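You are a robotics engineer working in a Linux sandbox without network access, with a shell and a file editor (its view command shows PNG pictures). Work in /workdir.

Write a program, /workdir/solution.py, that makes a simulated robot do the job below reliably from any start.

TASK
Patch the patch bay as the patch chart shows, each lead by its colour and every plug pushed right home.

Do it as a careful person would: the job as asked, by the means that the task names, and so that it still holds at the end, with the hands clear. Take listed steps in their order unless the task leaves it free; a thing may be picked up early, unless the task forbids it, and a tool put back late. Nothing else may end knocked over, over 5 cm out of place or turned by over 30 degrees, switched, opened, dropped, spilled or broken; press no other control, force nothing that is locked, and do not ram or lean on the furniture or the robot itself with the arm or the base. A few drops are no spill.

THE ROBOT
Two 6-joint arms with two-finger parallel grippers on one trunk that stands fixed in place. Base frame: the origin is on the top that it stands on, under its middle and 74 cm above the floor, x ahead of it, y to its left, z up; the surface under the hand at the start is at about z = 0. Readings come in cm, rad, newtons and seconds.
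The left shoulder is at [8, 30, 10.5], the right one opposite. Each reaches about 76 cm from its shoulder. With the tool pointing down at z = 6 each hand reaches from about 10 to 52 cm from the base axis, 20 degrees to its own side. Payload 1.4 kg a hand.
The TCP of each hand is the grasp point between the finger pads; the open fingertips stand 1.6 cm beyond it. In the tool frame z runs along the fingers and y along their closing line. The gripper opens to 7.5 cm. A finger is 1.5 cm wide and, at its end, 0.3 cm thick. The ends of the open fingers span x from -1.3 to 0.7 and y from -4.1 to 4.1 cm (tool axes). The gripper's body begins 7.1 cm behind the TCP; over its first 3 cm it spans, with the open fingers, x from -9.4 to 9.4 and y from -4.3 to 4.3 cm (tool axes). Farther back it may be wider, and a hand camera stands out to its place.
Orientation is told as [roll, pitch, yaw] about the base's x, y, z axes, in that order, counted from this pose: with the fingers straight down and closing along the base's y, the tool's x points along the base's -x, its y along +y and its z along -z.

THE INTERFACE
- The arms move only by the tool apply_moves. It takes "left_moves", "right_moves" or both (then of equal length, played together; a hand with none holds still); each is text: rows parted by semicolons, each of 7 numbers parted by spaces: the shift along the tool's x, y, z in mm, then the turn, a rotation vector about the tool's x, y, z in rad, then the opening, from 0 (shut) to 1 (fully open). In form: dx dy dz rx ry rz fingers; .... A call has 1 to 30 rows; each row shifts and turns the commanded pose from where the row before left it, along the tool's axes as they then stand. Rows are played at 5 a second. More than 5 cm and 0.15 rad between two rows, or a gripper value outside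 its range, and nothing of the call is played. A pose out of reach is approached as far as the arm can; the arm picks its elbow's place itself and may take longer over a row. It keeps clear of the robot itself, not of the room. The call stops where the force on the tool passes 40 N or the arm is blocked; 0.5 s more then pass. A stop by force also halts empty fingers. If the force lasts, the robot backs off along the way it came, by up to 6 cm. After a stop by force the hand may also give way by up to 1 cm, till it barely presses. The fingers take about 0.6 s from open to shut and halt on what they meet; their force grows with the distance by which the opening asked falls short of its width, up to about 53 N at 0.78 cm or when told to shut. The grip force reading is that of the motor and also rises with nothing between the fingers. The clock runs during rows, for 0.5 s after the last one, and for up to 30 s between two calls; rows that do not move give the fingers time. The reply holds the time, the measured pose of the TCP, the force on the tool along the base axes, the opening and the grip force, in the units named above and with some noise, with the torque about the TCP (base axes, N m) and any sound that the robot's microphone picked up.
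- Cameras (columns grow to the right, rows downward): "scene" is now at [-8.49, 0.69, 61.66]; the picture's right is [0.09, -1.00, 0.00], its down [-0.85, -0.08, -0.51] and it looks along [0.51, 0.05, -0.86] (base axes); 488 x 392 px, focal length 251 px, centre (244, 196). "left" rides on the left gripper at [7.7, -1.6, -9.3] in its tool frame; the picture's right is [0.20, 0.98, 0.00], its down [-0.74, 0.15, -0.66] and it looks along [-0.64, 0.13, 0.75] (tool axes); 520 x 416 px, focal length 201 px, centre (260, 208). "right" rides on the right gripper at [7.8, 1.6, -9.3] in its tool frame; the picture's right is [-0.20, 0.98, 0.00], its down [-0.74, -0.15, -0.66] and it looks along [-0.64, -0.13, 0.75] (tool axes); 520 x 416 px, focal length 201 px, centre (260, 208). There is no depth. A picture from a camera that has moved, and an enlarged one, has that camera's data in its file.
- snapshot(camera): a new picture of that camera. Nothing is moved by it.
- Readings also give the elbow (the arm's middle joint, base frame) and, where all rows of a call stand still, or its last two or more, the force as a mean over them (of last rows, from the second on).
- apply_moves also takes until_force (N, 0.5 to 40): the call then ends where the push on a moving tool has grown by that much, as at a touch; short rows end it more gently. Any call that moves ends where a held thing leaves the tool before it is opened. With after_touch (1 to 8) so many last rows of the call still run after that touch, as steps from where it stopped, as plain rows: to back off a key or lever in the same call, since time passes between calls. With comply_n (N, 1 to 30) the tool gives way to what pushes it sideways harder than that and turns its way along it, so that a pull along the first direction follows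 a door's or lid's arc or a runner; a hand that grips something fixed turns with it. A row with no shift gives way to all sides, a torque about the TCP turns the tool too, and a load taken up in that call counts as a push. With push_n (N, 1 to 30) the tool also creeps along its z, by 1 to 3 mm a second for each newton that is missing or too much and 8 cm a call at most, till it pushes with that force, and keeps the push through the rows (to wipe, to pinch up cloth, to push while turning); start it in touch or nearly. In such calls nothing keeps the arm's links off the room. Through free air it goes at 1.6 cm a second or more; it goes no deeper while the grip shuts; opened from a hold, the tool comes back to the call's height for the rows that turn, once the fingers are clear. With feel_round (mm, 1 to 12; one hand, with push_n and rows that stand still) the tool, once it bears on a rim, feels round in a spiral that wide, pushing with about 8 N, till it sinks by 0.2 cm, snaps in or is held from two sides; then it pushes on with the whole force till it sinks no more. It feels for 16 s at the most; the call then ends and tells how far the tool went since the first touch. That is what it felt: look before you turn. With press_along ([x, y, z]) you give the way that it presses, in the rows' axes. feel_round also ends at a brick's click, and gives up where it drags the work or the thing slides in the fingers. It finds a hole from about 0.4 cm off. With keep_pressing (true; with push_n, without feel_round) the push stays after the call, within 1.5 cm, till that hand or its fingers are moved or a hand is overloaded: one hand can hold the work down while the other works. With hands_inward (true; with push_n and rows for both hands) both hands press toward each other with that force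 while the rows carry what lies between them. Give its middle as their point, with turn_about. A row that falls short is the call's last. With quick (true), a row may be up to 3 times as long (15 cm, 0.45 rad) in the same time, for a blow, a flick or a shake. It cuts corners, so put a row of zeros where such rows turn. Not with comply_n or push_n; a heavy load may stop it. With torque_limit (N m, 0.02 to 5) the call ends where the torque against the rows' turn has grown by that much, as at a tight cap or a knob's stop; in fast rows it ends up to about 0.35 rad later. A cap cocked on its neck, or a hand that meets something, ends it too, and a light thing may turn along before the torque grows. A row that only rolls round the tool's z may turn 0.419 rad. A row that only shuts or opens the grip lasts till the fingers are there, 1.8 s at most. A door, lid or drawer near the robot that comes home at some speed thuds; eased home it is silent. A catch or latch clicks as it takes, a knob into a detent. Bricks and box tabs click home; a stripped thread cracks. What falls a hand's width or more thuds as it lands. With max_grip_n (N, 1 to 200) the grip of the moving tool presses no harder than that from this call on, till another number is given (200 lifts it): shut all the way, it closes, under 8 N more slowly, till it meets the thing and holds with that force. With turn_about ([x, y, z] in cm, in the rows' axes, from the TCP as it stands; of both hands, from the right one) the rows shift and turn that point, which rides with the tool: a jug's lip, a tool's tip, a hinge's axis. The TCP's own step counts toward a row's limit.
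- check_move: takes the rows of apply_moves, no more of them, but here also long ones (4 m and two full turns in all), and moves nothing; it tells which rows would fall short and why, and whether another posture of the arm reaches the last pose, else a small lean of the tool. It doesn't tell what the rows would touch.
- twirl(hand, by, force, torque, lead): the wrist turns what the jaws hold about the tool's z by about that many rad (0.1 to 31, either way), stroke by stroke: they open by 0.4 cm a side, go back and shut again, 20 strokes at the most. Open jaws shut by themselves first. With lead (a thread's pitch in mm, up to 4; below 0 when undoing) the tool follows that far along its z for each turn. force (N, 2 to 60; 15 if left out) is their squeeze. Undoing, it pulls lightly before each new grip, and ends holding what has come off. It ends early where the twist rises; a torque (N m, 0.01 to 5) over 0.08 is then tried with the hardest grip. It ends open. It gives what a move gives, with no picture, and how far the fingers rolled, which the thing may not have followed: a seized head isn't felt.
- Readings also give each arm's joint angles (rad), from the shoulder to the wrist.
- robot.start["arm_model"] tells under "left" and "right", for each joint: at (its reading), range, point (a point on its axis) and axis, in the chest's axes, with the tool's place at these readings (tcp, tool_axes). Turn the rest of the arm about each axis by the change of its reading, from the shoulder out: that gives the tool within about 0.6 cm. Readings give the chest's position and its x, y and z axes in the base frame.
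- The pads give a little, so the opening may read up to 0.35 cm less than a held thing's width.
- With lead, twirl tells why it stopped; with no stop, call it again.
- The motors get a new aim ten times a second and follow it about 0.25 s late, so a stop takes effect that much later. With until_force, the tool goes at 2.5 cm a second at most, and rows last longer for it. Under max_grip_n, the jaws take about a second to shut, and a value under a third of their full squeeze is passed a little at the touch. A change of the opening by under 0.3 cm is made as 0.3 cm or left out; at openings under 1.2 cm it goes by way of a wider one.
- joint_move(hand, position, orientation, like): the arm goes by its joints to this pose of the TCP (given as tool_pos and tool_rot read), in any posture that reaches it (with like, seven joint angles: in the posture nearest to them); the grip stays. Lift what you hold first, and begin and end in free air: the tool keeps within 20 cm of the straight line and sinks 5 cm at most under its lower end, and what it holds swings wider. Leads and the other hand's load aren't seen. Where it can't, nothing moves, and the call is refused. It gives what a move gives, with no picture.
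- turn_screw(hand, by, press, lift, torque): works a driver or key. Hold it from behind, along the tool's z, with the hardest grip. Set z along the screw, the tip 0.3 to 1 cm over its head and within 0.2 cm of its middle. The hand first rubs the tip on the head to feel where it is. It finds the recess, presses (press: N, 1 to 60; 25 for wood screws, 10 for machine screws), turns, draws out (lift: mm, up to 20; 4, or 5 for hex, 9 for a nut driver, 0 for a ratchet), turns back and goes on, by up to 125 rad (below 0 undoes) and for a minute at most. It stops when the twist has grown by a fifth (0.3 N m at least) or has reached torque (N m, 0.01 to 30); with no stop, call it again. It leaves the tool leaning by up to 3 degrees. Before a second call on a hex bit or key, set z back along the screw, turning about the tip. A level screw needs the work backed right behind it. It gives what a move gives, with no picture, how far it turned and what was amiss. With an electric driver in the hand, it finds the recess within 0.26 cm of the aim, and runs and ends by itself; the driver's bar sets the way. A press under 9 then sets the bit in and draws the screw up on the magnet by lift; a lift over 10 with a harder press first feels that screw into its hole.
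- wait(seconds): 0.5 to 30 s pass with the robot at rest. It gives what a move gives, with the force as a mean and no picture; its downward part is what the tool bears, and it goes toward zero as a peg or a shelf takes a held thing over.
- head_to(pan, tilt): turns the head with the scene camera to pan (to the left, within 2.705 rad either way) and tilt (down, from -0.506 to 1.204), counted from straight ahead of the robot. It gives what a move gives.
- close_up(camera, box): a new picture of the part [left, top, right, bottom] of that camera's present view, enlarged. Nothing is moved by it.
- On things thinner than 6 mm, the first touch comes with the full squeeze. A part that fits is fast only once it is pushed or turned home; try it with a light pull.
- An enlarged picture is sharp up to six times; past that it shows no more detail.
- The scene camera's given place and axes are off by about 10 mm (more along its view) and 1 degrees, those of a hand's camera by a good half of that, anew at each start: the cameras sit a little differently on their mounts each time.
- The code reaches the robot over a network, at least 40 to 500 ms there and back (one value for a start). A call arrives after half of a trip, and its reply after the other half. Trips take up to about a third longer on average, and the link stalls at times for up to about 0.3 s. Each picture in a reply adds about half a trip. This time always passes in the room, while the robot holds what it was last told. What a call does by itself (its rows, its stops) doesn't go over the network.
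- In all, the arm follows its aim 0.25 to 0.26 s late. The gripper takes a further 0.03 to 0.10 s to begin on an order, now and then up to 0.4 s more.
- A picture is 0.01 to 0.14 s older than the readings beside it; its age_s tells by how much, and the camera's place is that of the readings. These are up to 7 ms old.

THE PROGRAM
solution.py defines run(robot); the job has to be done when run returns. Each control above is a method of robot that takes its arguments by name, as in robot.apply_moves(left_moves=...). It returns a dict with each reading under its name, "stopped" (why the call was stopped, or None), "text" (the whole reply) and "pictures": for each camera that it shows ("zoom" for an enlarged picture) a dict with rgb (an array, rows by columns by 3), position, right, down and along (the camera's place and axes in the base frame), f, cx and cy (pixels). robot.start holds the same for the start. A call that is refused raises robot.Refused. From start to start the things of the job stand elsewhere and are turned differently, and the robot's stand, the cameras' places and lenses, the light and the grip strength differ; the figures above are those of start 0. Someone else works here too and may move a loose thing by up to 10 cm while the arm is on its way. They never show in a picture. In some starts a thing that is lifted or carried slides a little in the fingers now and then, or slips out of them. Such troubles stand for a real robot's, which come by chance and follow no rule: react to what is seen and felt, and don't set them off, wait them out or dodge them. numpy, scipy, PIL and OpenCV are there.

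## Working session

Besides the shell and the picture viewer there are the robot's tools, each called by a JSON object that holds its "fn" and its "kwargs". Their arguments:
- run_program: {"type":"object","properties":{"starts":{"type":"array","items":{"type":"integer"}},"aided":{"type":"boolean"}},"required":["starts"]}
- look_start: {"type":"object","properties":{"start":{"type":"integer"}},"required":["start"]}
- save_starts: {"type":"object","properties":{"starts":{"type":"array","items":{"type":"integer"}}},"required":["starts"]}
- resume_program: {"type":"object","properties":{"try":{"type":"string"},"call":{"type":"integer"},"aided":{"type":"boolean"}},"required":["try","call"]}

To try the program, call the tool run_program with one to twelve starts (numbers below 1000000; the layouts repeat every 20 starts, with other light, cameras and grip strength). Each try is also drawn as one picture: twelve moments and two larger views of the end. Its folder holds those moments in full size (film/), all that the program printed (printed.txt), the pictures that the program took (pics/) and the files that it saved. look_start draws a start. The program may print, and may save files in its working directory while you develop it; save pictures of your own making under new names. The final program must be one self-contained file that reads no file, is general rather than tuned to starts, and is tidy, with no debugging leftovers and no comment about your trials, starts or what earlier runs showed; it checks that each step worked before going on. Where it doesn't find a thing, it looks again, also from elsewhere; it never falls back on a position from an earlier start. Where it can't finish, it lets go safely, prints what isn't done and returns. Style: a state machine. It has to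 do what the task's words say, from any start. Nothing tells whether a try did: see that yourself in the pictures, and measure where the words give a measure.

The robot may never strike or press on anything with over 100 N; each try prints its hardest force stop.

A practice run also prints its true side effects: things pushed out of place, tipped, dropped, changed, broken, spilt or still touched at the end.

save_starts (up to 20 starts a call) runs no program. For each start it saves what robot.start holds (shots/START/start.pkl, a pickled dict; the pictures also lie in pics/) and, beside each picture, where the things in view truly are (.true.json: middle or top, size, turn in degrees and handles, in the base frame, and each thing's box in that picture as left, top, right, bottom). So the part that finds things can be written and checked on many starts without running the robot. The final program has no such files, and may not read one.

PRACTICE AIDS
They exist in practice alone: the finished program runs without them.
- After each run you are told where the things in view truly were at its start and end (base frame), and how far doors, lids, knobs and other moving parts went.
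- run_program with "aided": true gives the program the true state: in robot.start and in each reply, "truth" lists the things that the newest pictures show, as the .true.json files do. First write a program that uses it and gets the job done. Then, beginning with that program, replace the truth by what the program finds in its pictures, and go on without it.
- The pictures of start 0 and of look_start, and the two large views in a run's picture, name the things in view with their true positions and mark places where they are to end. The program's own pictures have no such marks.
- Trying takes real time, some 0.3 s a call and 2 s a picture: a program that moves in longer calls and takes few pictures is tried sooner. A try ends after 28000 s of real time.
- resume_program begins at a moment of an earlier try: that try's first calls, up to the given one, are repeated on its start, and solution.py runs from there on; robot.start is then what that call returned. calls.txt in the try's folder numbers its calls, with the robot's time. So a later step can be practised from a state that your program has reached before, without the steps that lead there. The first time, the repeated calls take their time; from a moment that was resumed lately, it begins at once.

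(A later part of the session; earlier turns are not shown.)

```bash
cd /workdir && sed -n 558,625p runs/039_start86/log.txt | cut -c1-220; echo ...; sed -n 787,935p runs/039_start86/log.txt | cut -c1-200
```

```text
===== AIM blue (0 4) 495.20
wait [18.99 38.44 12.  ] [ 0.  0. -1.]
  mv 502.1 l [19.05 38.25 11.84] lag [0.31 0.51 0.28] F [-2 -3 -3] gap 0.49
  mv 502.1 r [22.36 10.65 15.22] lag [-0.28 -0.34 -0.6 ] F [2 5 3] gap 1.25
follow 0.84 [ 0.02  0.   -0.  ] 
  pic 104 held
held [-0.07 -0.04  0.6 ] [25.33  0.23] tip [ 1.9  -0.02  4.76] 0.72 (61 71 82 86 70 65 61 57)
search 3 9.00 12.50 9.90 [ 0.73 -0.19  0.07] [-0.08  1.17 -0.46]
  pic 105 panel
wait [19.05 38.25 11.84] [-0.01 -0.02 -1.  ]
  mv 505.6 l [19.01 38.27 11.84] lag [ 0.04 -0.02 -0.  ] F [-1 -1  0] gap 0.49
  mv 505.6 r [24.34 15.68 13.6 ] lag [ 1.29  0.96 -0.35] F [-6 -8 -4] gap 1.25
follow 0.86 [ 0.03  0.01 -0.04] 
  pic 106 held
held [-0.02 -0.01  0.52] [24.92 -0.28] tip [ 1.92 -0.03  4.69] 0.75 (61 72 84 87 76 70 59 50)
===== ENTER blue (0 1) 505.60
follow 0.84 [ 0.03  0.01 -0.04] 
  pic 107 jack
jack True 7.90 0.22 tip [-1.55 -1.15  2.58] root [-1.47 -1.04  5.57] skew [ 0.11 -1.04 -0.  ]
  mv 508.6 r [25.22 16.4  11.99] lag [0.81 0.12 0.1 ] F [1 6 5] gap 1.25
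follow 0.79 [-0.04 -0.01  0.06] 
  pic 108 jack
jack True 6.70 0.10 tip [-0.72 -0.28  0.9 ] root [-0.65 -0.27  3.9 ] skew [ 0.04 -1.07  0.  ]
  mv 510.6 r [25.64 16.51 11.5 ] lag [0.43 0.03 0.64] F [1 5 5] gap 1.25
follow 0.82 [-0.03 -0.01  0.06] 
  pic 109 jack
jack True 5.30 0.04 tip [-0.21 -0.21  0.44] root [-0.2  -0.18  3.44] skew [-0.   -1.14  0.  ]
  mv 512.5 r [25.76 16.68 11.65] lag [ 0.18 -0.06  0.48] F [2 8 5] gap 1.25
follow 0.82 [-0.04 -0.01  0.07] 
  pic 110 jack
jack True 6.00 0.06 tip [-0.06  0.03  0.53] root [-0.05  0.02  3.53] skew [ 0.01 -1.11  0.  ]
  mv 514.9 r [25.78 16.7  10.52] lag [ 0.02 -0.04 -0.13] F [2 6 5] gap 1.25
follow 0.79 [-0.02 -0.    0.03] 
  pic 111 jack
jack True 4.60 0.09 tip [-0.02  0.03 -0.53] root [-0.02 -0.    2.47] skew [ 0.03 -1.14  0.  ]
===== PRESS blue (0 1) 514.90
  mv 518.3 r [25.72 16.59  8.96] lag [-1.25 -3.22 -5.47] F [-5 -8 12] gap 1.25
follow 0.84 [-0.03 -0.01  0.04] 
  pic 112 jack
jack True 4.60 0.32 tip [-0.03 -0.05 -1.81] root [-0.02 -0.03  1.19] skew [ 0.62 -1.18 -0.01]
press 14  0.91 1.84
  mv 521.6 r [25.69 16.6   8.29] lag [-1.81 -4.58 -7.76] F [-5 -9 17] gap 1.25
follow 0.84 [-0.02 -0.02 -0.  ] 
  pic 113 jack
jack True 4.60 0.15 tip [-0.02 -0.02 -2.34] root [-0.01 -0.01  0.66] skew [ 0.99 -1.26 -0.01]
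press 18  1.44 2.35
  mv 524.9 r [25.67 16.59  7.83] lag [-2.28 -5.68 -8.92] F [-6 -7 21] gap 1.25
follow 0.79 [-0.03 -0.02 -0.05] 
  pic 114 jack
jack True 4.60 0.09 tip [-0.04 -0.05 -2.73] root [-0.02 -0.02  0.27] skew [ 1.17 -1.35 -0.01]
press 22  1.83 2.75
===== REGRIP blue (0 1) 524.90
  mv 526.9 r [25.77 16.74  8.27] lag [-0.1  -0.15 -0.44] F [ -8 -15  -3] gap 1.25
  mv 528.9 r [25.59 16.75  8.38] lag [ 0.08 -0.16 -0.55] F [0 0 1] gap 2.47
follow 0.84 [-0.05  0.01 -0.  ] 
  pic 115 jack
jack True 4.60 0.53 tip [-0.04 -0.05 -2.66] root [-0.02 -0.02  0.34] skew [ 0.48 -1.49 -0.  ]
  mv 530.6 r [26.55 17.8   8.75] lag [-0.94 -1.01  0.42] F [2 7 3] gap 2.47
  mv 531.8 r [26.14 17.95  8.7 ] lag [-0.09 -0.49  0.36] F [2 8 2] gap 0.99
SETBACK REGRIP the right hand hasn't got the blue plug: its fingers are 0.99 cm apart
===== RECOVER blue (0 1) 531.80
  mv 532.5 r [26.13 17.97  8.66] lag [ 0.01 -0.02  0.04] F [-2 -1  0] gap 0.99
  mv 534.1 r [26.02 18.    8.67] lag [ 0.12 -0.05  0.03] F [-1 -1  0] gap 2.51
  mv 535.5 r [25.73 15.28 12.8 ] lag [-0.68 -0.62  0.07] F [3 6 1] gap 2.51
  mv 540.7 r [ 25.52 -30.15  32.56] lag [ 0.35  0.16 -0.54] F [-1  2  2] gap 2.51
  mv 541.4 l [18.99 38.54 11.9 ] lag [ 0.01 -0.11  0.  ] F [-2  0  0] gap 0.49
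===== OFFER blue (0 1) 541.40
meeting [18.   6.  13.5] 55
...
===== AIM blue (0 1) 677.80
SETBACK AIM the right hand doesn't reach the jack
===== RECOVER blue (1 0) 677.80
  mv 679.4 l [25.93 29.77 32.01] lag [0.   0.   0.01] F [0 0 3] gap 2.47
  mv 680.2 r [22.01  2.05 15.41] lag [ 0.05 -0.02 -0.03] F [ 0  0 -2] gap 1.10
  mv 687.0 r [39.99  7.46 12.37] lag [ 0.16  0.   -1.04] F [6 4 4] gap 1.10
  mv 688.2 r [40.09  7.42  7.26] lag [-0.04 -0.04 -1.64] F [-2 -2  2] gap 1.10
  mv 689.7 r [40.13  7.35  4.28] lag [-0.01 -0.13 -1.16] F [1 0 3] gap 1.10
  mv 690.9 r [40.28  7.3   3.55] lag [-0.21 -0.02 -0.36] F [-2 -2  0] gap 2.77
  mv 692.1 r [40.36  7.26  7.16] lag [-0.02  0.08  1.27] F [ 0  0 -3] gap 2.77
  mv 693.0 r [40.4   7.28  7.21] lag [-0.06  0.07  1.05] F [ 0  0 -3] gap 2.51
  mv 694.4 r [40.8   6.2  11.89] lag [ 0.07 -0.12 -0.09] F [-4 -3 -2] gap 2.51
  mv 700.0 r [ 25.58 -30.    32.4 ] lag [ 0.29  0.01 -0.38] F [-1  3  2] gap 2.51
===== SURVEY blue (1 0) 700.00
scene bay [23.84 10.7   5.81] 15.10 17.10
  pic 146 bay
===== REVISIT blue (0 1) 700.00
  mv 704.0 l [18.26 19.75 15.53] lag [-0.31 -0.14  0.02] F [1 1 3] gap 2.47
search 3 10.00 14.30 9.40 [ 0.86 -2.67  2.4 ] [-6.85 -1.61  1.71]
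  pic 147 panel
  mv 706.3 l [24.88 15.4  14.35] lag [ 0.38 -0.12  0.35] F [-3  1 -4] gap 2.47
  pic 148 jack
jack True 9.20 0.34 skew [ 6.41  2.36 -0.04]
  mv 708.5 l [25.12 15.35 10.59] lag [-0.08  0.33 -0.32] F [ 0 -1  0] gap 2.47
===== REGRIP blue (0 1) 708.50
  mv 709.3 l [25.1  15.28 10.61] lag [ 0.02  0.07 -0.02] F [ 0  2 -1] gap 2.47
  mv 710.2 l [25.1  15.27 10.61] lag [ 0.02  0.08 -0.02] F [ 1  2 -1] gap 2.47
follow 0.55 [-0.33  0.04 -0.73] MOVED
  pic 149 jack
jack True 8.10 0.24 tip [ 0.29 -0.02 -0.92] root [ 0.21 -0.09  2.08] skew [ 6.44  2.31 -0.04]
  mv 711.8 l [25.   15.35 10.81] lag [-0.1   0.04  0.21] F [-1  1 -3] gap 2.47
  mv 713.0 l [24.98 15.36 10.81] lag [ 0.04 -0.06  0.27] F [-2  1  0] gap 1.25
follow 0.45 [-0.32  0.04 -0.27] MOVED
  pic 150 jack
jack True 8.70 0.11 tip [ 0.12 -0.07 -1.05] root [ 0.06 -0.04  1.95] skew [ 6.44  2.43 -0.05]
===== PRESS blue (0 1) 713.00
  mv 716.9 l [24.54 15.4   9.85] lag [-3.42  2.96 -4.27] F [-3 -3 22] gap 1.25
follow 0.47 [ 0.06 -0.05 -0.37] MOVED
  pic 151 jack
jack True 8.70 0.85 tip [-0.14 -0.06 -1.06] root [-0.17 -0.03  1.94] skew [6.2  1.03 0.03]
press 14  1.50 1.50
  mv 720.4 l [24.34 15.35  9.39] lag [-4.52  3.91 -5.35] F [-5 -1 30] gap 1.25
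follow 0.51 [-0.02 -0.01 -0.23] MOVED
  pic 152 jack
jack True 8.10 0.35 tip [-0.16 -0.   -1.09] root [-0.22 -0.01  1.91] skew [6.24 0.55 0.05]
press 18  1.50 1.50
  mv 723.0 l [24.23 15.52  9.28] lag [-5.6   4.57 -6.18] F [-4  3 36] gap 1.25 left hand out of reach, approached as far as the arm can: row 7 (row 7: the arm would meet the robot's body; short by 0.3
SETBACK PRESS a move was cut short: out of reach
===== RECOVER blue (0 1) 723.00
  mv 723.8 r [ 25.56 -30.01  32.32] lag [ 0.01 -0.02  0.  ] F [ 0  1 -2] gap 2.51
  mv 724.5 l [24.23 15.52  9.28] lag [0. 0. 0.] F [-4  3 37] gap 1.25
  mv 725.4 l [24.43 15.67  8.78] lag [-0.2  -0.15  0.5 ] F [2 1 4] gap 2.47 stops so far: 1, the hardest at 44 N stopped in row 1 (left hand): the force on the tool passed its limit at 44 N (the readi
  mv 726.7 l [21.13 17.59 12.1 ] lag [ 0.53 -0.32  1.08] F [ 2  1 -3] gap 2.47 stops so far: 1, the hardest at 44 N
  mv 730.1 l [26.03 29.84 31.52] lag [-0.16  0.15  0.5 ] F [ 0 -2  2] gap 2.47 stops so far: 1, the hardest at 44 N
===== SURVEY blue (0 1) 730.10
scene bay [23.84 10.71  5.81] 15.10 17.10
  pic 153 bay
  pic 154 survey
  pic 155 survey
loose ((b (53.40 30.90 0.70) -105 0.41) (w (21.70 45.90 0.70) 158 0.78) (w (22.70 50.10 0.70) -15 0.74))
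catches {}
===== REVISIT blue (0 1) 730.10
  mv 741.1 r [22.25 10.57 15.63] lag [-0.11  0.36 -0.17] F [-3 -8 -3] gap 2.51 stops so far: 1, the hardest at 44 N
search 3 7.50 11.00 8.40 [ 0.63 -0.12  0.04] [-0.12  1.33 -0.18]
  pic 156 panel
  mv 743.7 r [25.56 16.87 13.79] lag [ 0.07 -0.   -0.35] F [-4 -7 -3] gap 2.51 stops so far: 1, the hardest at 44 N
  pic 157 jack
jack True 1.90 0.33 skew [ 0.12 -1.42  0.  ]
  mv 746.0 r [26.29 17.48 10.32] lag [-0.43 -0.82 -0.67] F [3 6 4] gap 2.51 stops so far: 1, the hardest at 44 N
===== REGRIP blue (0 1) 746.00
  mv 746.9 r [26.39 17.58 10.31] lag [-0.1  -0.1   0.01] F [-1 -3 -1] gap 2.51 stops so far: 1, the hardest at 44 N
  mv 747.9 r [26.34 17.61 10.33] lag [-0.05 -0.13 -0.01] F [0 1 1] gap 2.51 stops so far: 1, the hardest at 44 N
follow 0.51 [1.21 0.33 0.45] MOVED
  pic 158 jack
jack True 1.50 0.12 tip [ 0.12  0.36 -2.07] root [0.1  0.36 0.93] skew [ 0.24 -1.31 -0.  ]
  mv 750.2 r [25.83 17.19  8.97] lag [-0.56 -0.73 -1.41] F [4 7 5] gap 2.51 stops so far: 1, the hardest at 44 N
  mv 751.4 r [25.62 17.17  8.84] lag [-0.15 -0.26 -0.95] F [4 4 6] gap 1.25 stops so far: 1, the hardest at 44 N
follow 0.76 [-0.2   0.23 -0.02] MOVED
  pic 159 jack
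jack True 2.30 0.34 tip [ 0.02  0.07 -2.68] root [0.06 0.06 0.32] skew [ 0.13 -1.36 -0.  ]
===== PULL blue (0 1) 751.40
  mv 752.7 r [25.65 17.18  8.89] lag [-0.03 -0.01 -0.05] F [ 4 10  5] gap 1.25 stops so far: 1, the hardest at 44 N
  mv 755.2 r [25.36 16.68 12.06] lag [0.13 0.5  2.08] F [ 1  0 -2] gap 1.25 stops so far: 1, the hardest at 44 N
  mv 756.2 r [25.19 16.07 11.91] lag [0.17 0.61 0.15] F [ -5 -11  -4] gap 1.25 stops so far: 1, the hardest at 44 N
SETBACK PULL the blue plug doesn't come out
===== RECOVER blue (0 1) 756.20
  mv 757.0 l [26.09 29.97 31.43] lag [-0.04 -0.03  0.03] F [-1 -1  2] gap 2.47 stops so far: 1, the hardest at 44 N
  mv 757.7 r [25.09 15.79 11.8 ] lag [0.09 0.28 0.12] F [0 2 1] gap 1.25 stops so far: 1, the hardest at 44 N
  mv 758.9 r [25.01 15.4  11.71] lag [0.17 0.67 0.21] F [-2 -5 -2] gap 2.55 stops so far: 1, the hardest at 44 N
  mv 760.2 r [24.23 12.51 15.38] lag [0.16 0.39 1.56] F [ 0  1 -2] gap 2.55 stops so far: 1, the hardest at 44 N
  mv 765.3 r [ 25.71 -29.82  33.02] lag [ 0.16 -0.17 -1.  ] F [0 4 4] gap 2.55 stops so far: 1, the hardest at 44 N
===== SURVEY blue (0 1) 765.30
scene bay [23.84 10.71  5.8 ] 15.10 17.60
  pic 160 bay
===== REVISIT blue (0 1) 765.30
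  mv 769.2 l [18.6  21.09 15.66] lag [-0.13 -0.33 -0.12] F [2 1 3] gap 2.47 stops so far: 1, the hardest at 44 N
search 3 7.90 8.90 8.10 [0.04 1.31 2.  ] [-6.32 -2.42  1.64]
search 13 9.30 13.80 8.90 [ 1.2  -2.5   2.47] [-6.26 -2.55  1.68]
  pic 161 panel
  mv 774.1 l [24.99 15.59 13.99] lag [ 0.37 -0.16  0.46] F [-2 -2 -1] gap 2.47 stops so far: 1, the hardest at 44 N
  pic 162 jack
jack True 8.00 0.43 skew [6.3  2.25 0.02]
  mv 776.2 l [24.84 15.43 10.51] lag [ 0.13  0.19 -0.19] F [ 3 -1  4] gap 2.47 stops so far: 1, the hardest at 44 N
===== REGRIP blue (0 1) 776.20
  mv 776.9 l [24.77 15.3  10.48] lag [0.07 0.13 0.03] F [2 0 2] gap 2.47 stops so far: 1, the hardest at 44 N
  mv 777.9 l [24.77 15.3  10.48] lag [0.07 0.13 0.03] F [2 1 1] gap 2.47 stops so far: 1, the hardest at 44 N
  pic 163 lost
follow lost 0.27
  pic 164 jack
jack True 6.80 0.21 tip [-0.1  -0.18 -1.9 ] root [-0.09 -0.16  1.1 ] skew [6.23 2.34 0.02]
  mv 779.5 l [24.79 15.45 10.51] lag [0.22 0.14 0.45] F [ 1  2 -3] gap 2.47 stops so far: 1, the hardest at 44 N
  mv 780.6 l [24.78 15.42 10.52] lag [0.22 0.15 0.44] F [ 0  2 -1] gap 0.30 stops so far: 1, the hardest at 44 N
SETBACK REGRIP the left hand hasn't got the blue plug: its fingers are 0.3 cm apart
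===== RECOVER blue (0 1) 780.60
  mv 781.4 r [ 25.99 -30.05  32.73] lag [-0.27  0.15  0.21] F [ 0 -5 -3] gap 2.55 stops so far: 1, the hardest at 44 N
  mv 782.1 l [24.64 15.24 10.49] lag [0.14 0.18 0.04] F [-1  0  3] gap 0.30 stops so far: 1, the hardest at 44 N
  mv 783.3 l [24.63 15.23 10.51] lag [0.15 0.19 0.02] F [2 0 1] gap 2.51 stops so far: 1, the hardest at 44 N
  mv 784.7 l [21.64 16.95 14.27] lag [0.22 0.15 0.55] F [ 2  1 -3] gap 2.51 stops so far: 1, the hardest at 44 N
  mv 788.1 l [25.77 29.55 32.05] lag [ 0.1   0.44 -0.03] F [ 0 -2  3] gap 2.51 stops so far: 1, the hardest at 44 N
===== SURVEY blue (0 1) 788.10
scene bay [23.84 10.71  5.8 ] 15.10 16.60
  pic 165 bay
  pic 166 survey
  pic 167 survey
loose ((b (53.40 30.90 0.70) -105 0.41) (w (21.70 45.90 0.70) 158 0.77) (w (22.60 50.10 0.70) -15 0.71))
catches {}
===== REVISIT blue (0 1) 788.10
  mv 799.0 r [20.41 11.53 15.38] lag [-0.49  0.63  0.05] F [-2 -7 -2] gap 2.55 stops so far: 1, the hardest at 44 N
search 3 11.90 15.40 9.70 [ 0.78 -0.23  0.05] [-0.16  1.22 -0.39]
  pic 168 panel
  mv 801.6 r [25.47 16.95 13.93] lag [ 0.25 -0.18 -0.47] F [-4 -9 -4] gap 2.55 stops so far: 1, the hardest at 44 N
  pic 169 jack
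jack True 2.90 0.24 skew [-0.18 -1.27  0.  ]
  mv 803.8 r [25.68 16.86  9.39] lag [ 0.39 -0.34  0.31] F [3 7 2] gap 2.55 stops so far: 1, the hardest at 44 N
===== REGRIP blue (0 1) 803.80
  mv 804.6 r [25.59 16.91  9.3 ] lag [ 0.09 -0.05  0.09] F [-1 -1 -1] gap 2.55 stops so far: 1, the hardest at 44 N
  mv 805.5 r [25.57 16.92  9.31] lag [ 0.11 -0.06  0.08] F [-1 -2 -1] gap 2.55 stops so far: 1, the hardest at 44 N
  pic 170 lost
follow lost 0.27
  pic 171 jack
jack True 5.60 0.13 tip [-0.19  0.19 -2.01] root [-0.16  0.17  0.99] skew [ 0.13 -1.23  0.  ]
  mv 807.5 r [25.44 17.1   8.72] lag [ 0.24 -0.34  0.06] F [ 5 12  4] gap 2.55 stops so far: 1, the hardest at 44 N
  mv 808.7 r [25.48 17.05  8.65] lag [ 0.05 -0.23  0.12] F [1 4 0] gap 0.00 stops so far: 1, the hardest at 44 N
SETBACK REGRIP the right hand hasn't got the blue plug: its fingers are 0.0 cm apart
===== RECOVER blue (0 1) 808.70
  mv 809.4 l [25.78 29.8  32.02] lag [-0.01 -0.15  0.  ] F [0 1 1] gap 2.51 stops so far: 1, the hardest at 44 N
  mv 810.2 r [25.49 17.05  8.66] lag [-0.01  0.   -0.01] F [2 6 2] gap 0.00 stops so far: 1, the hardest at 44 N
  mv 812.2 r [25.5  17.05  8.64] lag [-0.02  0.    0.01] F [-1  0  0] gap 2.51 stops so far: 1, the hardest at 44 N
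  mv 813.5 r [23.64 14.71 12.38] lag [-0.17 -0.29  0.58] F [2 4 0] gap 2.51 stops so far: 1, the hardest at 44 N
```

```bash
cd /workdir && ls *.py v/*.py | tr '\n' ' '; echo; for r in 036 037 038 039; do python3 sm.py $r | grep -E "^##|22:|22s|24:|24s|seated" | cut -c1-330; done
```

```text
ed.py ex.py kin.py kin2.py lib0.py lib1.py mont.py mt.py p1.py pic.py sm.py solution.py t.py t_full.py v/col.py v/dev.py v/fing.py v/hang.py v/id.py v/id2.py v/mock.py v/t1.py v/t10.py v/t11.py v/t12.py v/t13.py v/t14.py v/t15.py v/t16.py v/t17.py v/t18.py v/t19.py v/t2.py v/t20.py v/t21.py v/t22.py v/t23.py v/t24.py v/t25.py v/t26.py v/t27.py v/t28.py v/t29.py v/t3.py v/t30.py v/t31.py v/t32.py v/t33.py v/t34.py v/t35.py v/t36.py v/t37.py v/t38.py v/t39.py v/t4.py v/t40.py v/t5.py v/t6.py v/t7.py v/t8.py v/t9.py 
## 036_start52
 seated 4
## 036_start55
 seated 5
## 036_start61
 t544 #106 blue AI01#111 EN... PR 14:1.96 18s:3.07 OK 2.32 OF TA AI10#124 EN...................... !!#148 ENTER a move was cut short: out of reach AI10#152 EN.................................... PR 14:2.59 REG PR 14:2.64 18:2.59 22:2.59 24:2.59 PU !!#199 PULL the blue plug doesn't go home AI !!#202 AIM the blue plug isn't to be 
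 seated 6
## 036_start69
 seated 6
## 037_start50
 seated 0
## 037_start51
 seated 0
## 037_start53
 seated 0
## 037_start56
 seated 0
## 038_start64
 seated 8
## 038_start70
 seated 6
## 038_start72
 t482 #104 green AI11#113 EN... PR 14:2.05 18s:3.00 OK 2.78 OF TA AI04#130 EN.... PR 14:2.02 18:2.98 22:3.01 REG PR 14:2.75 18:2.33 22s:3.02 OK 2.53
 seated 10
## 038_start75
 seated 4
## 039_start81
 t503 #90 blue AI01#95 EN... PR 14:1.91 18:2.97 22:3.04 OK 2.98 OF TA AI10#109 EN.... PR 14:1.97 18:2.98 22:3.04 REG PR 14:2.72 18:2.77 22:2.99 !!#122 RELEASE the blue plug doesn't stay home REV REG PR 14s:3.04 OK 2.73
 t760 #140 white AI05#145 EN..... PR 14:1.83 18:2.76 22:2.75 REG PR 14:2.69 18:2.73 22:2.76 24:2.77 PU !!#158 PULL the white plug doesn't go home AI05#162 EN.......... PR 14:1.99 18:2.67 22:2.71 REG PR 14:2.67 18:2.79 22:2.73 24:2.75 PU !!#182 PULL the white plug doesn't go home AI05#186 EN... PR 14:2.03 18:2.73 22:2.86 REG PR 1
 t1131 #226 green AI11#231 EN... PR 14:2.07 18s:3.06 OK 2.59 OF TA AI04#243 EN... PR 14:2.09 18:2.89 22:2.94 REG PR 14:2.33 18s:2.20 OK 2.20
 seated 10
## 039_start84
 t1020 #184 green AI04#189 EN..... PR 14:1.91 18:3.04 22:2.91 REG PR 14s:3.03 OK 2.57 OF TA AI11#207 EN........... PR 14:2.15 18s:3.00 OK 2.64
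 seated 10
## 039_start85
 seated 10
## 039_start86
 t229 #48 green AI11#53 EN... PR 14:1.97 18s:3.10 OK 2.52 OF TA AI04#65 EN... PR 14:1.97 18:2.98 22:3.11 REG PR 14:2.70 18:2.81 22:2.77 24:2.81 PU !!#77 PULL the green plug doesn't go home AI04#81 EN... PR 14:2.03 18:2.90 22s:2.92 OK 2.07
 t476 #100 blue AI01#107 EN..... PR 14:1.84 18:2.35 22:2.75 REG !!#115 REGRIP the right hand hasn't got the blue plug: its fingers are 0.99 cm apart OF TA <stalled> <stalled> !!#129 TAKE the right hand doesn't get round the blue plug OF TA <stalled> <gap 2.32> <stalled> !!#141 TAKE the right hand doesn't get round the blue plug 
 seated 4
```

```bash
cd /workdir && ls runs/039_start86 | grep -v "^m[0-9]" ; head -c 1500 runs/039_start86/calls.txt; ls runs/039_start86/pics | head; ls runs/039_start86/pics | wc -l; du -sh runs; df -h . | tail -1
```

```text
calls.txt
film
film.png
log.txt
pics
printed.txt
solution.py
1 0.1 s check_move
2 3.7 s apply_moves
3 4.6 s apply_moves
4 4.7 s close_up
5 6.1 s apply_moves
6 6.1 s close_up
7 6.2 s check_move
8 9.8 s apply_moves
9 10.7 s apply_moves
10 10.8 s close_up
11 12.2 s apply_moves
12 12.2 s close_up
13 13.4 s head_to
14 13.5 s snapshot
15 13.6 s snapshot
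16 14.4 s close_up
17 14.8 s close_up
18 14.9 s close_up
19 15.3 s close_up
20 15.4 s close_up
21 23.4 s check_move
22 27.0 s apply_moves
23 27.0 s snapshot
24 28.9 s apply_moves
25 29.0 s close_up
26 31.9 s apply_moves
27 33.1 s apply_moves
28 34.2 s apply_moves
29 34.4 s check_move
30 35.6 s apply_moves
31 35.6 s check_move
32 39.6 s apply_moves
33 39.6 s check_move
34 44.6 s apply_moves
35 44.6 s close_up
36 47.7 s apply_moves
37 47.7 s close_up
38 50.1 s apply_moves
39 50.1 s close_up
40 52.3 s apply_moves
41 53.5 s apply_moves
42 55.0 s apply_moves
43 55.1 s check_move
44 60.6 s apply_moves
45 60.7 s close_up
46 68.0 s apply_moves
47 70.0 s apply_moves
48 76.6 s apply_moves
49 76.6 s close_up
50 76.7 s close_up
51 82.0 s check_move
52 87.4 s apply_moves
53 87.4 s snapshot
54 89.1 s apply_moves
55 89.1 s close_up
56 91.9 s apply_moves
57 93.0 s apply_moves
58 94.2 s apply_moves
59 97.0 s apply_moves
60 97.1 s close_up
61 98.0 s snapshot
62 100.2 s apply_moves
63 100.3 s close_up
64 101.0 s close_up
65 102.7 s apply_moves
66 102.7 s close_up
67 104.8 s apply_moves
68 104.8 s close_up
69 105.0 s snapshot
70 108.3 s apply_moves
71 108.4 s close_up
72 108.5 s snapshot
73 111.6 s apply_moves
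7000_left.json
000_left.png
000_right.json
000_right.png
000_scene.json
000_scene.png
004_zoom.json
004_zoom.png
007_zoom.json
007_zoom.png
456
5.0G	runs
/dev/vda        252G  6.5G   75G   9% /
```

```bash
cd /workdir && cat mt.py; ls runs/038_start72/m13[0-9]*jpg runs/038_start72/m14[0-2]*jpg runs/039_start84/m19[0-9]*jpg runs/039_start81/m24[3-9]*jpg runs/039_start81/m25[0-3]*jpg | tr '\n' ' '; rm -f v/a.png; python3 mt.py v/a.png 4 0.9 runs/038_start72/m13[3-9]_jack.jpg runs/038_start72/m140_jack.jpg runs/039_start84/m19[3-8]_jack.jpg runs/039_start81/m24[6-9]_jack.jpg runs/039_start81/m25[0-1]_jack.jpg
```

```text
#!/usr/bin/env python3
"""mt.py out cols scale files... : montage"""
import sys, cv2, numpy as np, os
out, cols, sc = sys.argv[1], int(sys.argv[2]), float(sys.argv[3])
ims=[]
for f in sys.argv[4:]:
    im=cv2.imread(f)
    im=cv2.resize(im,None,fx=sc,fy=sc,interpolation=cv2.INTER_AREA if sc<1 else cv2.INTER_CUBIC)
    cv2.putText(im,os.path.basename(f)[:-4],(3,14),0,0.45,(0,255,255),1)
    ims.append(im)
H=max(i.shape[0] for i in ims); W=max(i.shape[1] for i in ims)
rows=(len(ims)+cols-1)//cols
M=np.zeros((rows*H,cols*W,3),np.uint8)
for k,i in enumerate(ims):
    M[(k//cols)*H:(k//cols)*H+i.shape[0],(k%cols)*W:(k%cols)*W+i.shape[1]]=i
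cv2.imwrite(out,M)
runs/038_start72/m130_jack.jpg runs/038_start72/m131_jack.jpg runs/038_start72/m132_jack.jpg runs/038_start72/m133_jack.jpg runs/038_start72/m134_jack.jpg runs/038_start72/m135_jack.jpg runs/038_start72/m136_jack.jpg runs/038_start72/m137_jack.jpg runs/038_start72/m138_jack.jpg runs/038_start72/m139_jack.jpg runs/038_start72/m140_jack.jpg runs/038_start72/m141_jack.jpg runs/038_start72/m142_jack.jpg runs/039_start81/m243_jack.jpg runs/039_start81/m244_jack.jpg runs/039_start81/m245_jack.jpg runs/039_start81/m246_jack.jpg runs/039_start81/m247_jack.jpg runs/039_start81/m248_jack.jpg runs/039_start81/m249_jack.jpg runs/039_start81/m250_jack.jpg runs/039_start81/m251_jack.jpg runs/039_start81/m252_jack.jpg runs/039_start81/m253_jack.jpg runs/039_start84/m190_jack.jpg runs/039_start84/m191_jack.jpg runs/039_start84/m192_jack.jpg runs/039_start84/m193_jack.jpg runs/039_start84/m194_jack.jpg runs/039_start84/m195_jack.jpg runs/039_start84/m196_jack.jpg runs/039_start84/m197_jack.jpg runs/039_start84/m198_jack.jpg runs/039_start84/m199_jack.jpg 
```

View /workdir/v/a.png

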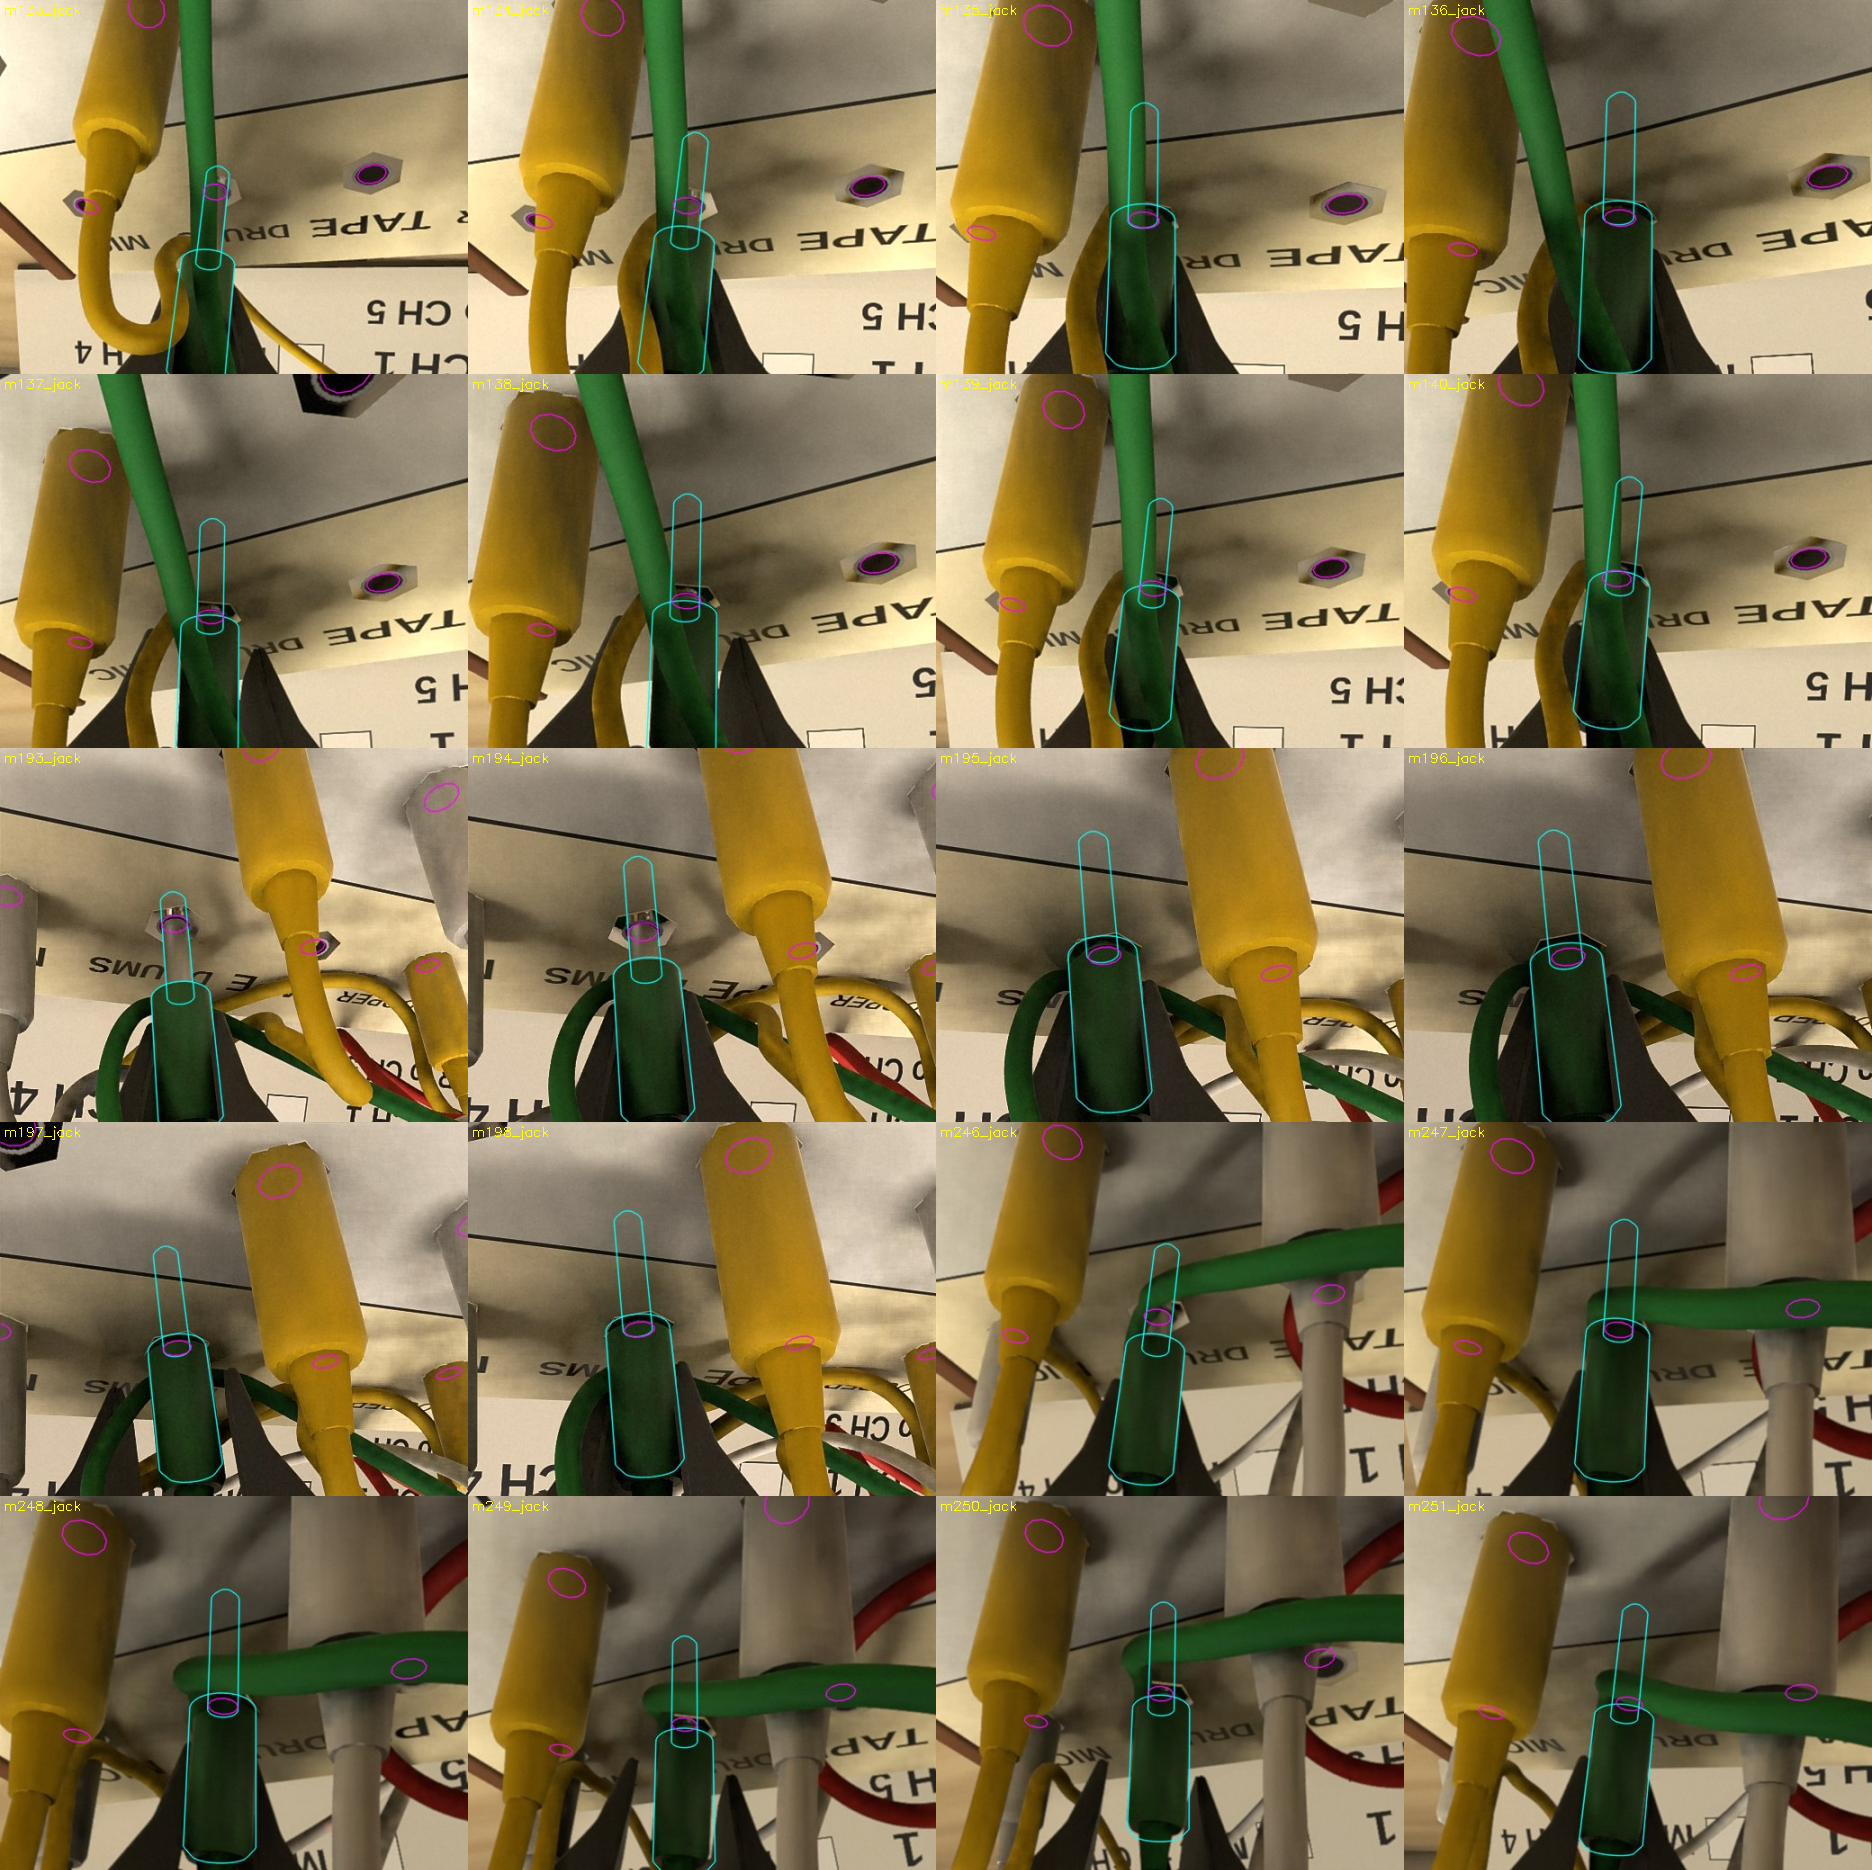

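```bash
cd /workdir && cat v/mock.py | head -120; cat v/dev.py | head -60; ls shots | tr '\n' ' '
```

```text
"""dry run of the state machine: kinematic robot, perception replaced by a toy world"""
exec(open('/workdir/v/dev.py').read())
import random
LOG=[]
note=lambda *a,**k:LOG.append(' '.join(_fmt(x) for x in a))
mark=note_move=lambda *a,**k:None
class Refused(Exception): pass
class Mock:
    Refused=Refused
    def __init__(s,n,seed,fail):
        s.start=pickle.load(open('/workdir/shots/%d/start.pkl'%n,'rb')); s.r=dict(s.start); s.r['text']=''; s.r['stopped']=None; s.rnd=random.Random(seed); s.fail=fail; s.pose={}
        for h in('left','right'): s.pose[h]=Pose(np.array(s.r[h+'_tool_pos']),Rotation.from_euler('xyz',s.r[h+'_tool_rot']).as_matrix()@FINGERS_DOWN)
        s.J=None
    def bad(s): return s.rnd.random()<s.fail
    def apply_moves(s,**k):
        s.r=dict(s.r); n={len(t.split(';')) for t in k.values()}; assert len(n)==1; s.r['clock']+=0.2*n.pop()+0.7
        for key,text in k.items():
            h=key[:-6]; p,R=s.pose[h]; rows=np.array([[float(x) for x in r.split()] for r in text.split(';')]); assert len(rows)<=30
            for r in rows:
                assert np.linalg.norm(r[:3])<=50 and np.linalg.norm(r[3:6])<=0.15 and 0<=r[6]<=1
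                p=p+R@r[:3]/10; R=R@turn(r[3:6])
                if h=='left':
                    b=Figure(1,Pose(p,R),2.0).body; w=(42-b[:,1]-b[:,3]).min()
                    if w<0.8: WALL[STATE[0],round(w)]+=1
            s.pose[h]=Pose(p,R)
            s.r[h+'_tool_pos']=list(p); s.r[h+'_tool_rot']=list(Rotation.from_matrix(R@FINGERS_DOWN).as_euler('xyz'))
            J=s.J; want=rows[-1,6]*7.5
            if want>0: s.r[h+'_finger_gap']=want
            elif s.r[h+'_finger_gap']>1.7: s.r[h+'_finger_gap']=0.0 if s.bad() else 0.5 if J.giver.hand==h and J.by_pin and STATE[0]=='PICK' else 1.25
        s.r['text']='' if s.bad() or s.bad() or s.bad() else 'snap' if STATE[0]=='PRESS' else ''; s.r['stopped']='the force' if s.rnd.random()<s.fail/10 else None
        return s.r
    def check_move(s,**k): return {'text':'' if s.bad() else 'every row is in reach'}
    def head_to(s,**k): return s.r
    def joint_move(s,**k): raise Refused('no')
    def snapshot(s,camera): return {'pictures':s.start['pictures']}
    def close_up(s,camera,box): return {'pictures':{'zoom':s.start['pictures'][camera]}}
STATE=['']
def note(*a):
    if a[0]=='=====': STATE[0]=a[1]; SEEN[a[1]]+=1
    LOG.append(' '.join(_fmt(x) for x in a))
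SEEN=Counter(); WALL=Counter(); table_edge=lambda v,s:(42,0) if s>0 else (-90,0)
calibrate=lambda arm:True
_in_step=in_step
STAT=[]
LIKELY=[None]
_dw=drawing_way
def drawing_way(*a):
    r=_dw(*a); LIKELY[0]=r and placed(Plug(np.array([SPAN,6.,0]),heading(10),1),r[1]); return r
def in_step(ways):
    w=_in_step(ways); (a,pa),(b,pb)=w.items()
    ap=min(Figure(a.side,x,1.3,a.load).apart(Figure(b.side,y,1.3,b.load)) for x,y in zip(pa,pb))
    sp=max(np.linalg.norm(rear(placed(a.load,x))-rear(placed(b.load,y))) for x,y in zip(pa,pb))
    note('instep',len(pa),ap,sp); STAT.append((ap,sp)); return w
def go(n,seed,fail):
    global lying_plugs,sight_lying,sight_offered,match_patches
    m=Mock(n,seed,fail); J=m.J=Patcher(m)
    T=json.load(open(glob.glob('/workdir/shots/%d/pics/*scene*.true.json'%n)[0]))['things']
    P=[(t['name'].split()[0],Plug(np.array(t['centre'])-1.05*heading(ang(t)),heading(ang(t)),0.9)) for t in T if t['name'].endswith(' plug')]
    def lp(view,room,colour,near=None,reach=np.inf):
        L=[p for c,p in P if c==colour]
        if colour==J.colour and J.taker.load is not None: L=[LIKELY[0]._replace(score=0.9)]
        return [] if m.bad() else L
    lying_plugs=lp
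    sight_lying=lambda arm,c,g:None if m.bad() else g
    sight_offered=lambda arm,c,g,r:None if m.bad() else g
    def fb(self,print_,patches,last=None):
        f='/workdir/v/bay%d.pkl'%n
        if not os.path.exists(f):
            poses = [Pose(np.array([32, 0, PANEL_Z]), about_z(a)) for a in range(-45, 46, 3)]
            pickle.dump(tuple(level_pose(search_panel(self.look(), blank_print(), poses, 16)[0])),open(f,'wb'))
        return Pose(*pickle.load(open(f,'rb'))),self.lens
    Head.find_bay=fb
    match_patches=lambda *a:(0,0,np.array([0.9 if m.rnd.random()<0.01 else 0.1]))
    Head.read_chart=lambda self:({'red':(0,2),'blue':(1,0),'yellow':(2,4),'green':(4,1),'white':(5,3)},Pose(np.array([58.,0,13.5]),turn([0,.45,0])))
    def meas(self): self.views=[1]; self.seen=True
    Held.measure=meas
    Target.search=lambda self:not m.bad()
    def look(self,held=None):
        if held: held.seen=not m.bad()
        return not m.bad()
    Target.look=look
    J.run(); open('/tmp/mock%d.log'%n,'w').write('\n'.join(LOG)); LOG.clear(); return m.r['clock']
def ang(t):
    a=[v for k,v in t.items() if 'turn' in k or 'yaw' in k][0]-90
    return a if np.cos(np.radians(a))<0 else a+180
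if __name__=='__main__':
    print_=print
    for n in eval(sys.argv[1]):
        out=[]; print=lambda *a:out.append(' '.join(map(str,a))); t=time.time()
        c=go(n,n,float(sys.argv[2])); print_(n,round(c),'%.0fs'%(time.time()-t),out[-1][:150], Counter(o[:60] for o in out[1:-1]).most_common(4))
    print_(SEEN); print_('wall',WALL); print_(np.percentile(STAT,[0,5,50,95,100],axis=0).T)
import glob,json,sys,time,pickle,os
for f in sorted(glob.glob('/workdir/src/[a-y]_*.py')): exec(compile(open(f).read(),f,'exec'))
np.set_printoptions(precision=2,suppress=True,linewidth=200)
def load(path):
    path=path[:-4] if path.endswith('.png') else path
    d=json.load(open(path+'.json')); d['rgb']=cv2.imread(path+'.png')[:,:,::-1].copy(); return d
def bgr(v,g=1.0): return np.clip(v.rgb[:,:,::-1]*g,0,255).astype(np.uint8).copy()
def ip(p): return tuple(int(round(x*16)) for x in p)
def draw(im,v,p,col=(255,255,0),txt=True):
    for pr in (BARREL,PIN):
        c,_=outline(v,pr,p.centre,p.axis); cv2.polylines(im,[np.round(c*16).astype(np.int32)],True,col,1,cv2.LINE_AA,4)
    if txt: cv2.putText(im,'%.2f'%p.score,tuple(int(x) for x in v.project(p.centre)+8),0,0.4,col,1)
def mont(ims,cols,out='/workdir/v/a.png',sc=1):
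    H=max(i.shape[0] for i in ims); W=max(i.shape[1] for i in ims); rows=-(-len(ims)//cols); M=np.zeros((rows*H,cols*W,3),np.uint8)
    for k,i in enumerate(ims): M[k//cols*H:k//cols*H+i.shape[0],k%cols*W:k%cols*W+i.shape[1]]=i if i.ndim==3 else i[...,None]
    cv2.imwrite(out,cv2.resize(M,None,fx=sc,fy=sc,interpolation=cv2.INTER_AREA))
def marked(path):
    d=pickle.load(open(glob.glob(path+'*.pkl')[0],'rb')); v=View(d,d['tone'])
    d['plugs']=[Plug(*p) for p in d['plugs']]; d['panel']=d['panel'] and Pose(*d['panel'])
    return v,d
0 1 10 11 12 13 14 15 16 17 18 19 2 3 4 5 6 7 8 9 
```

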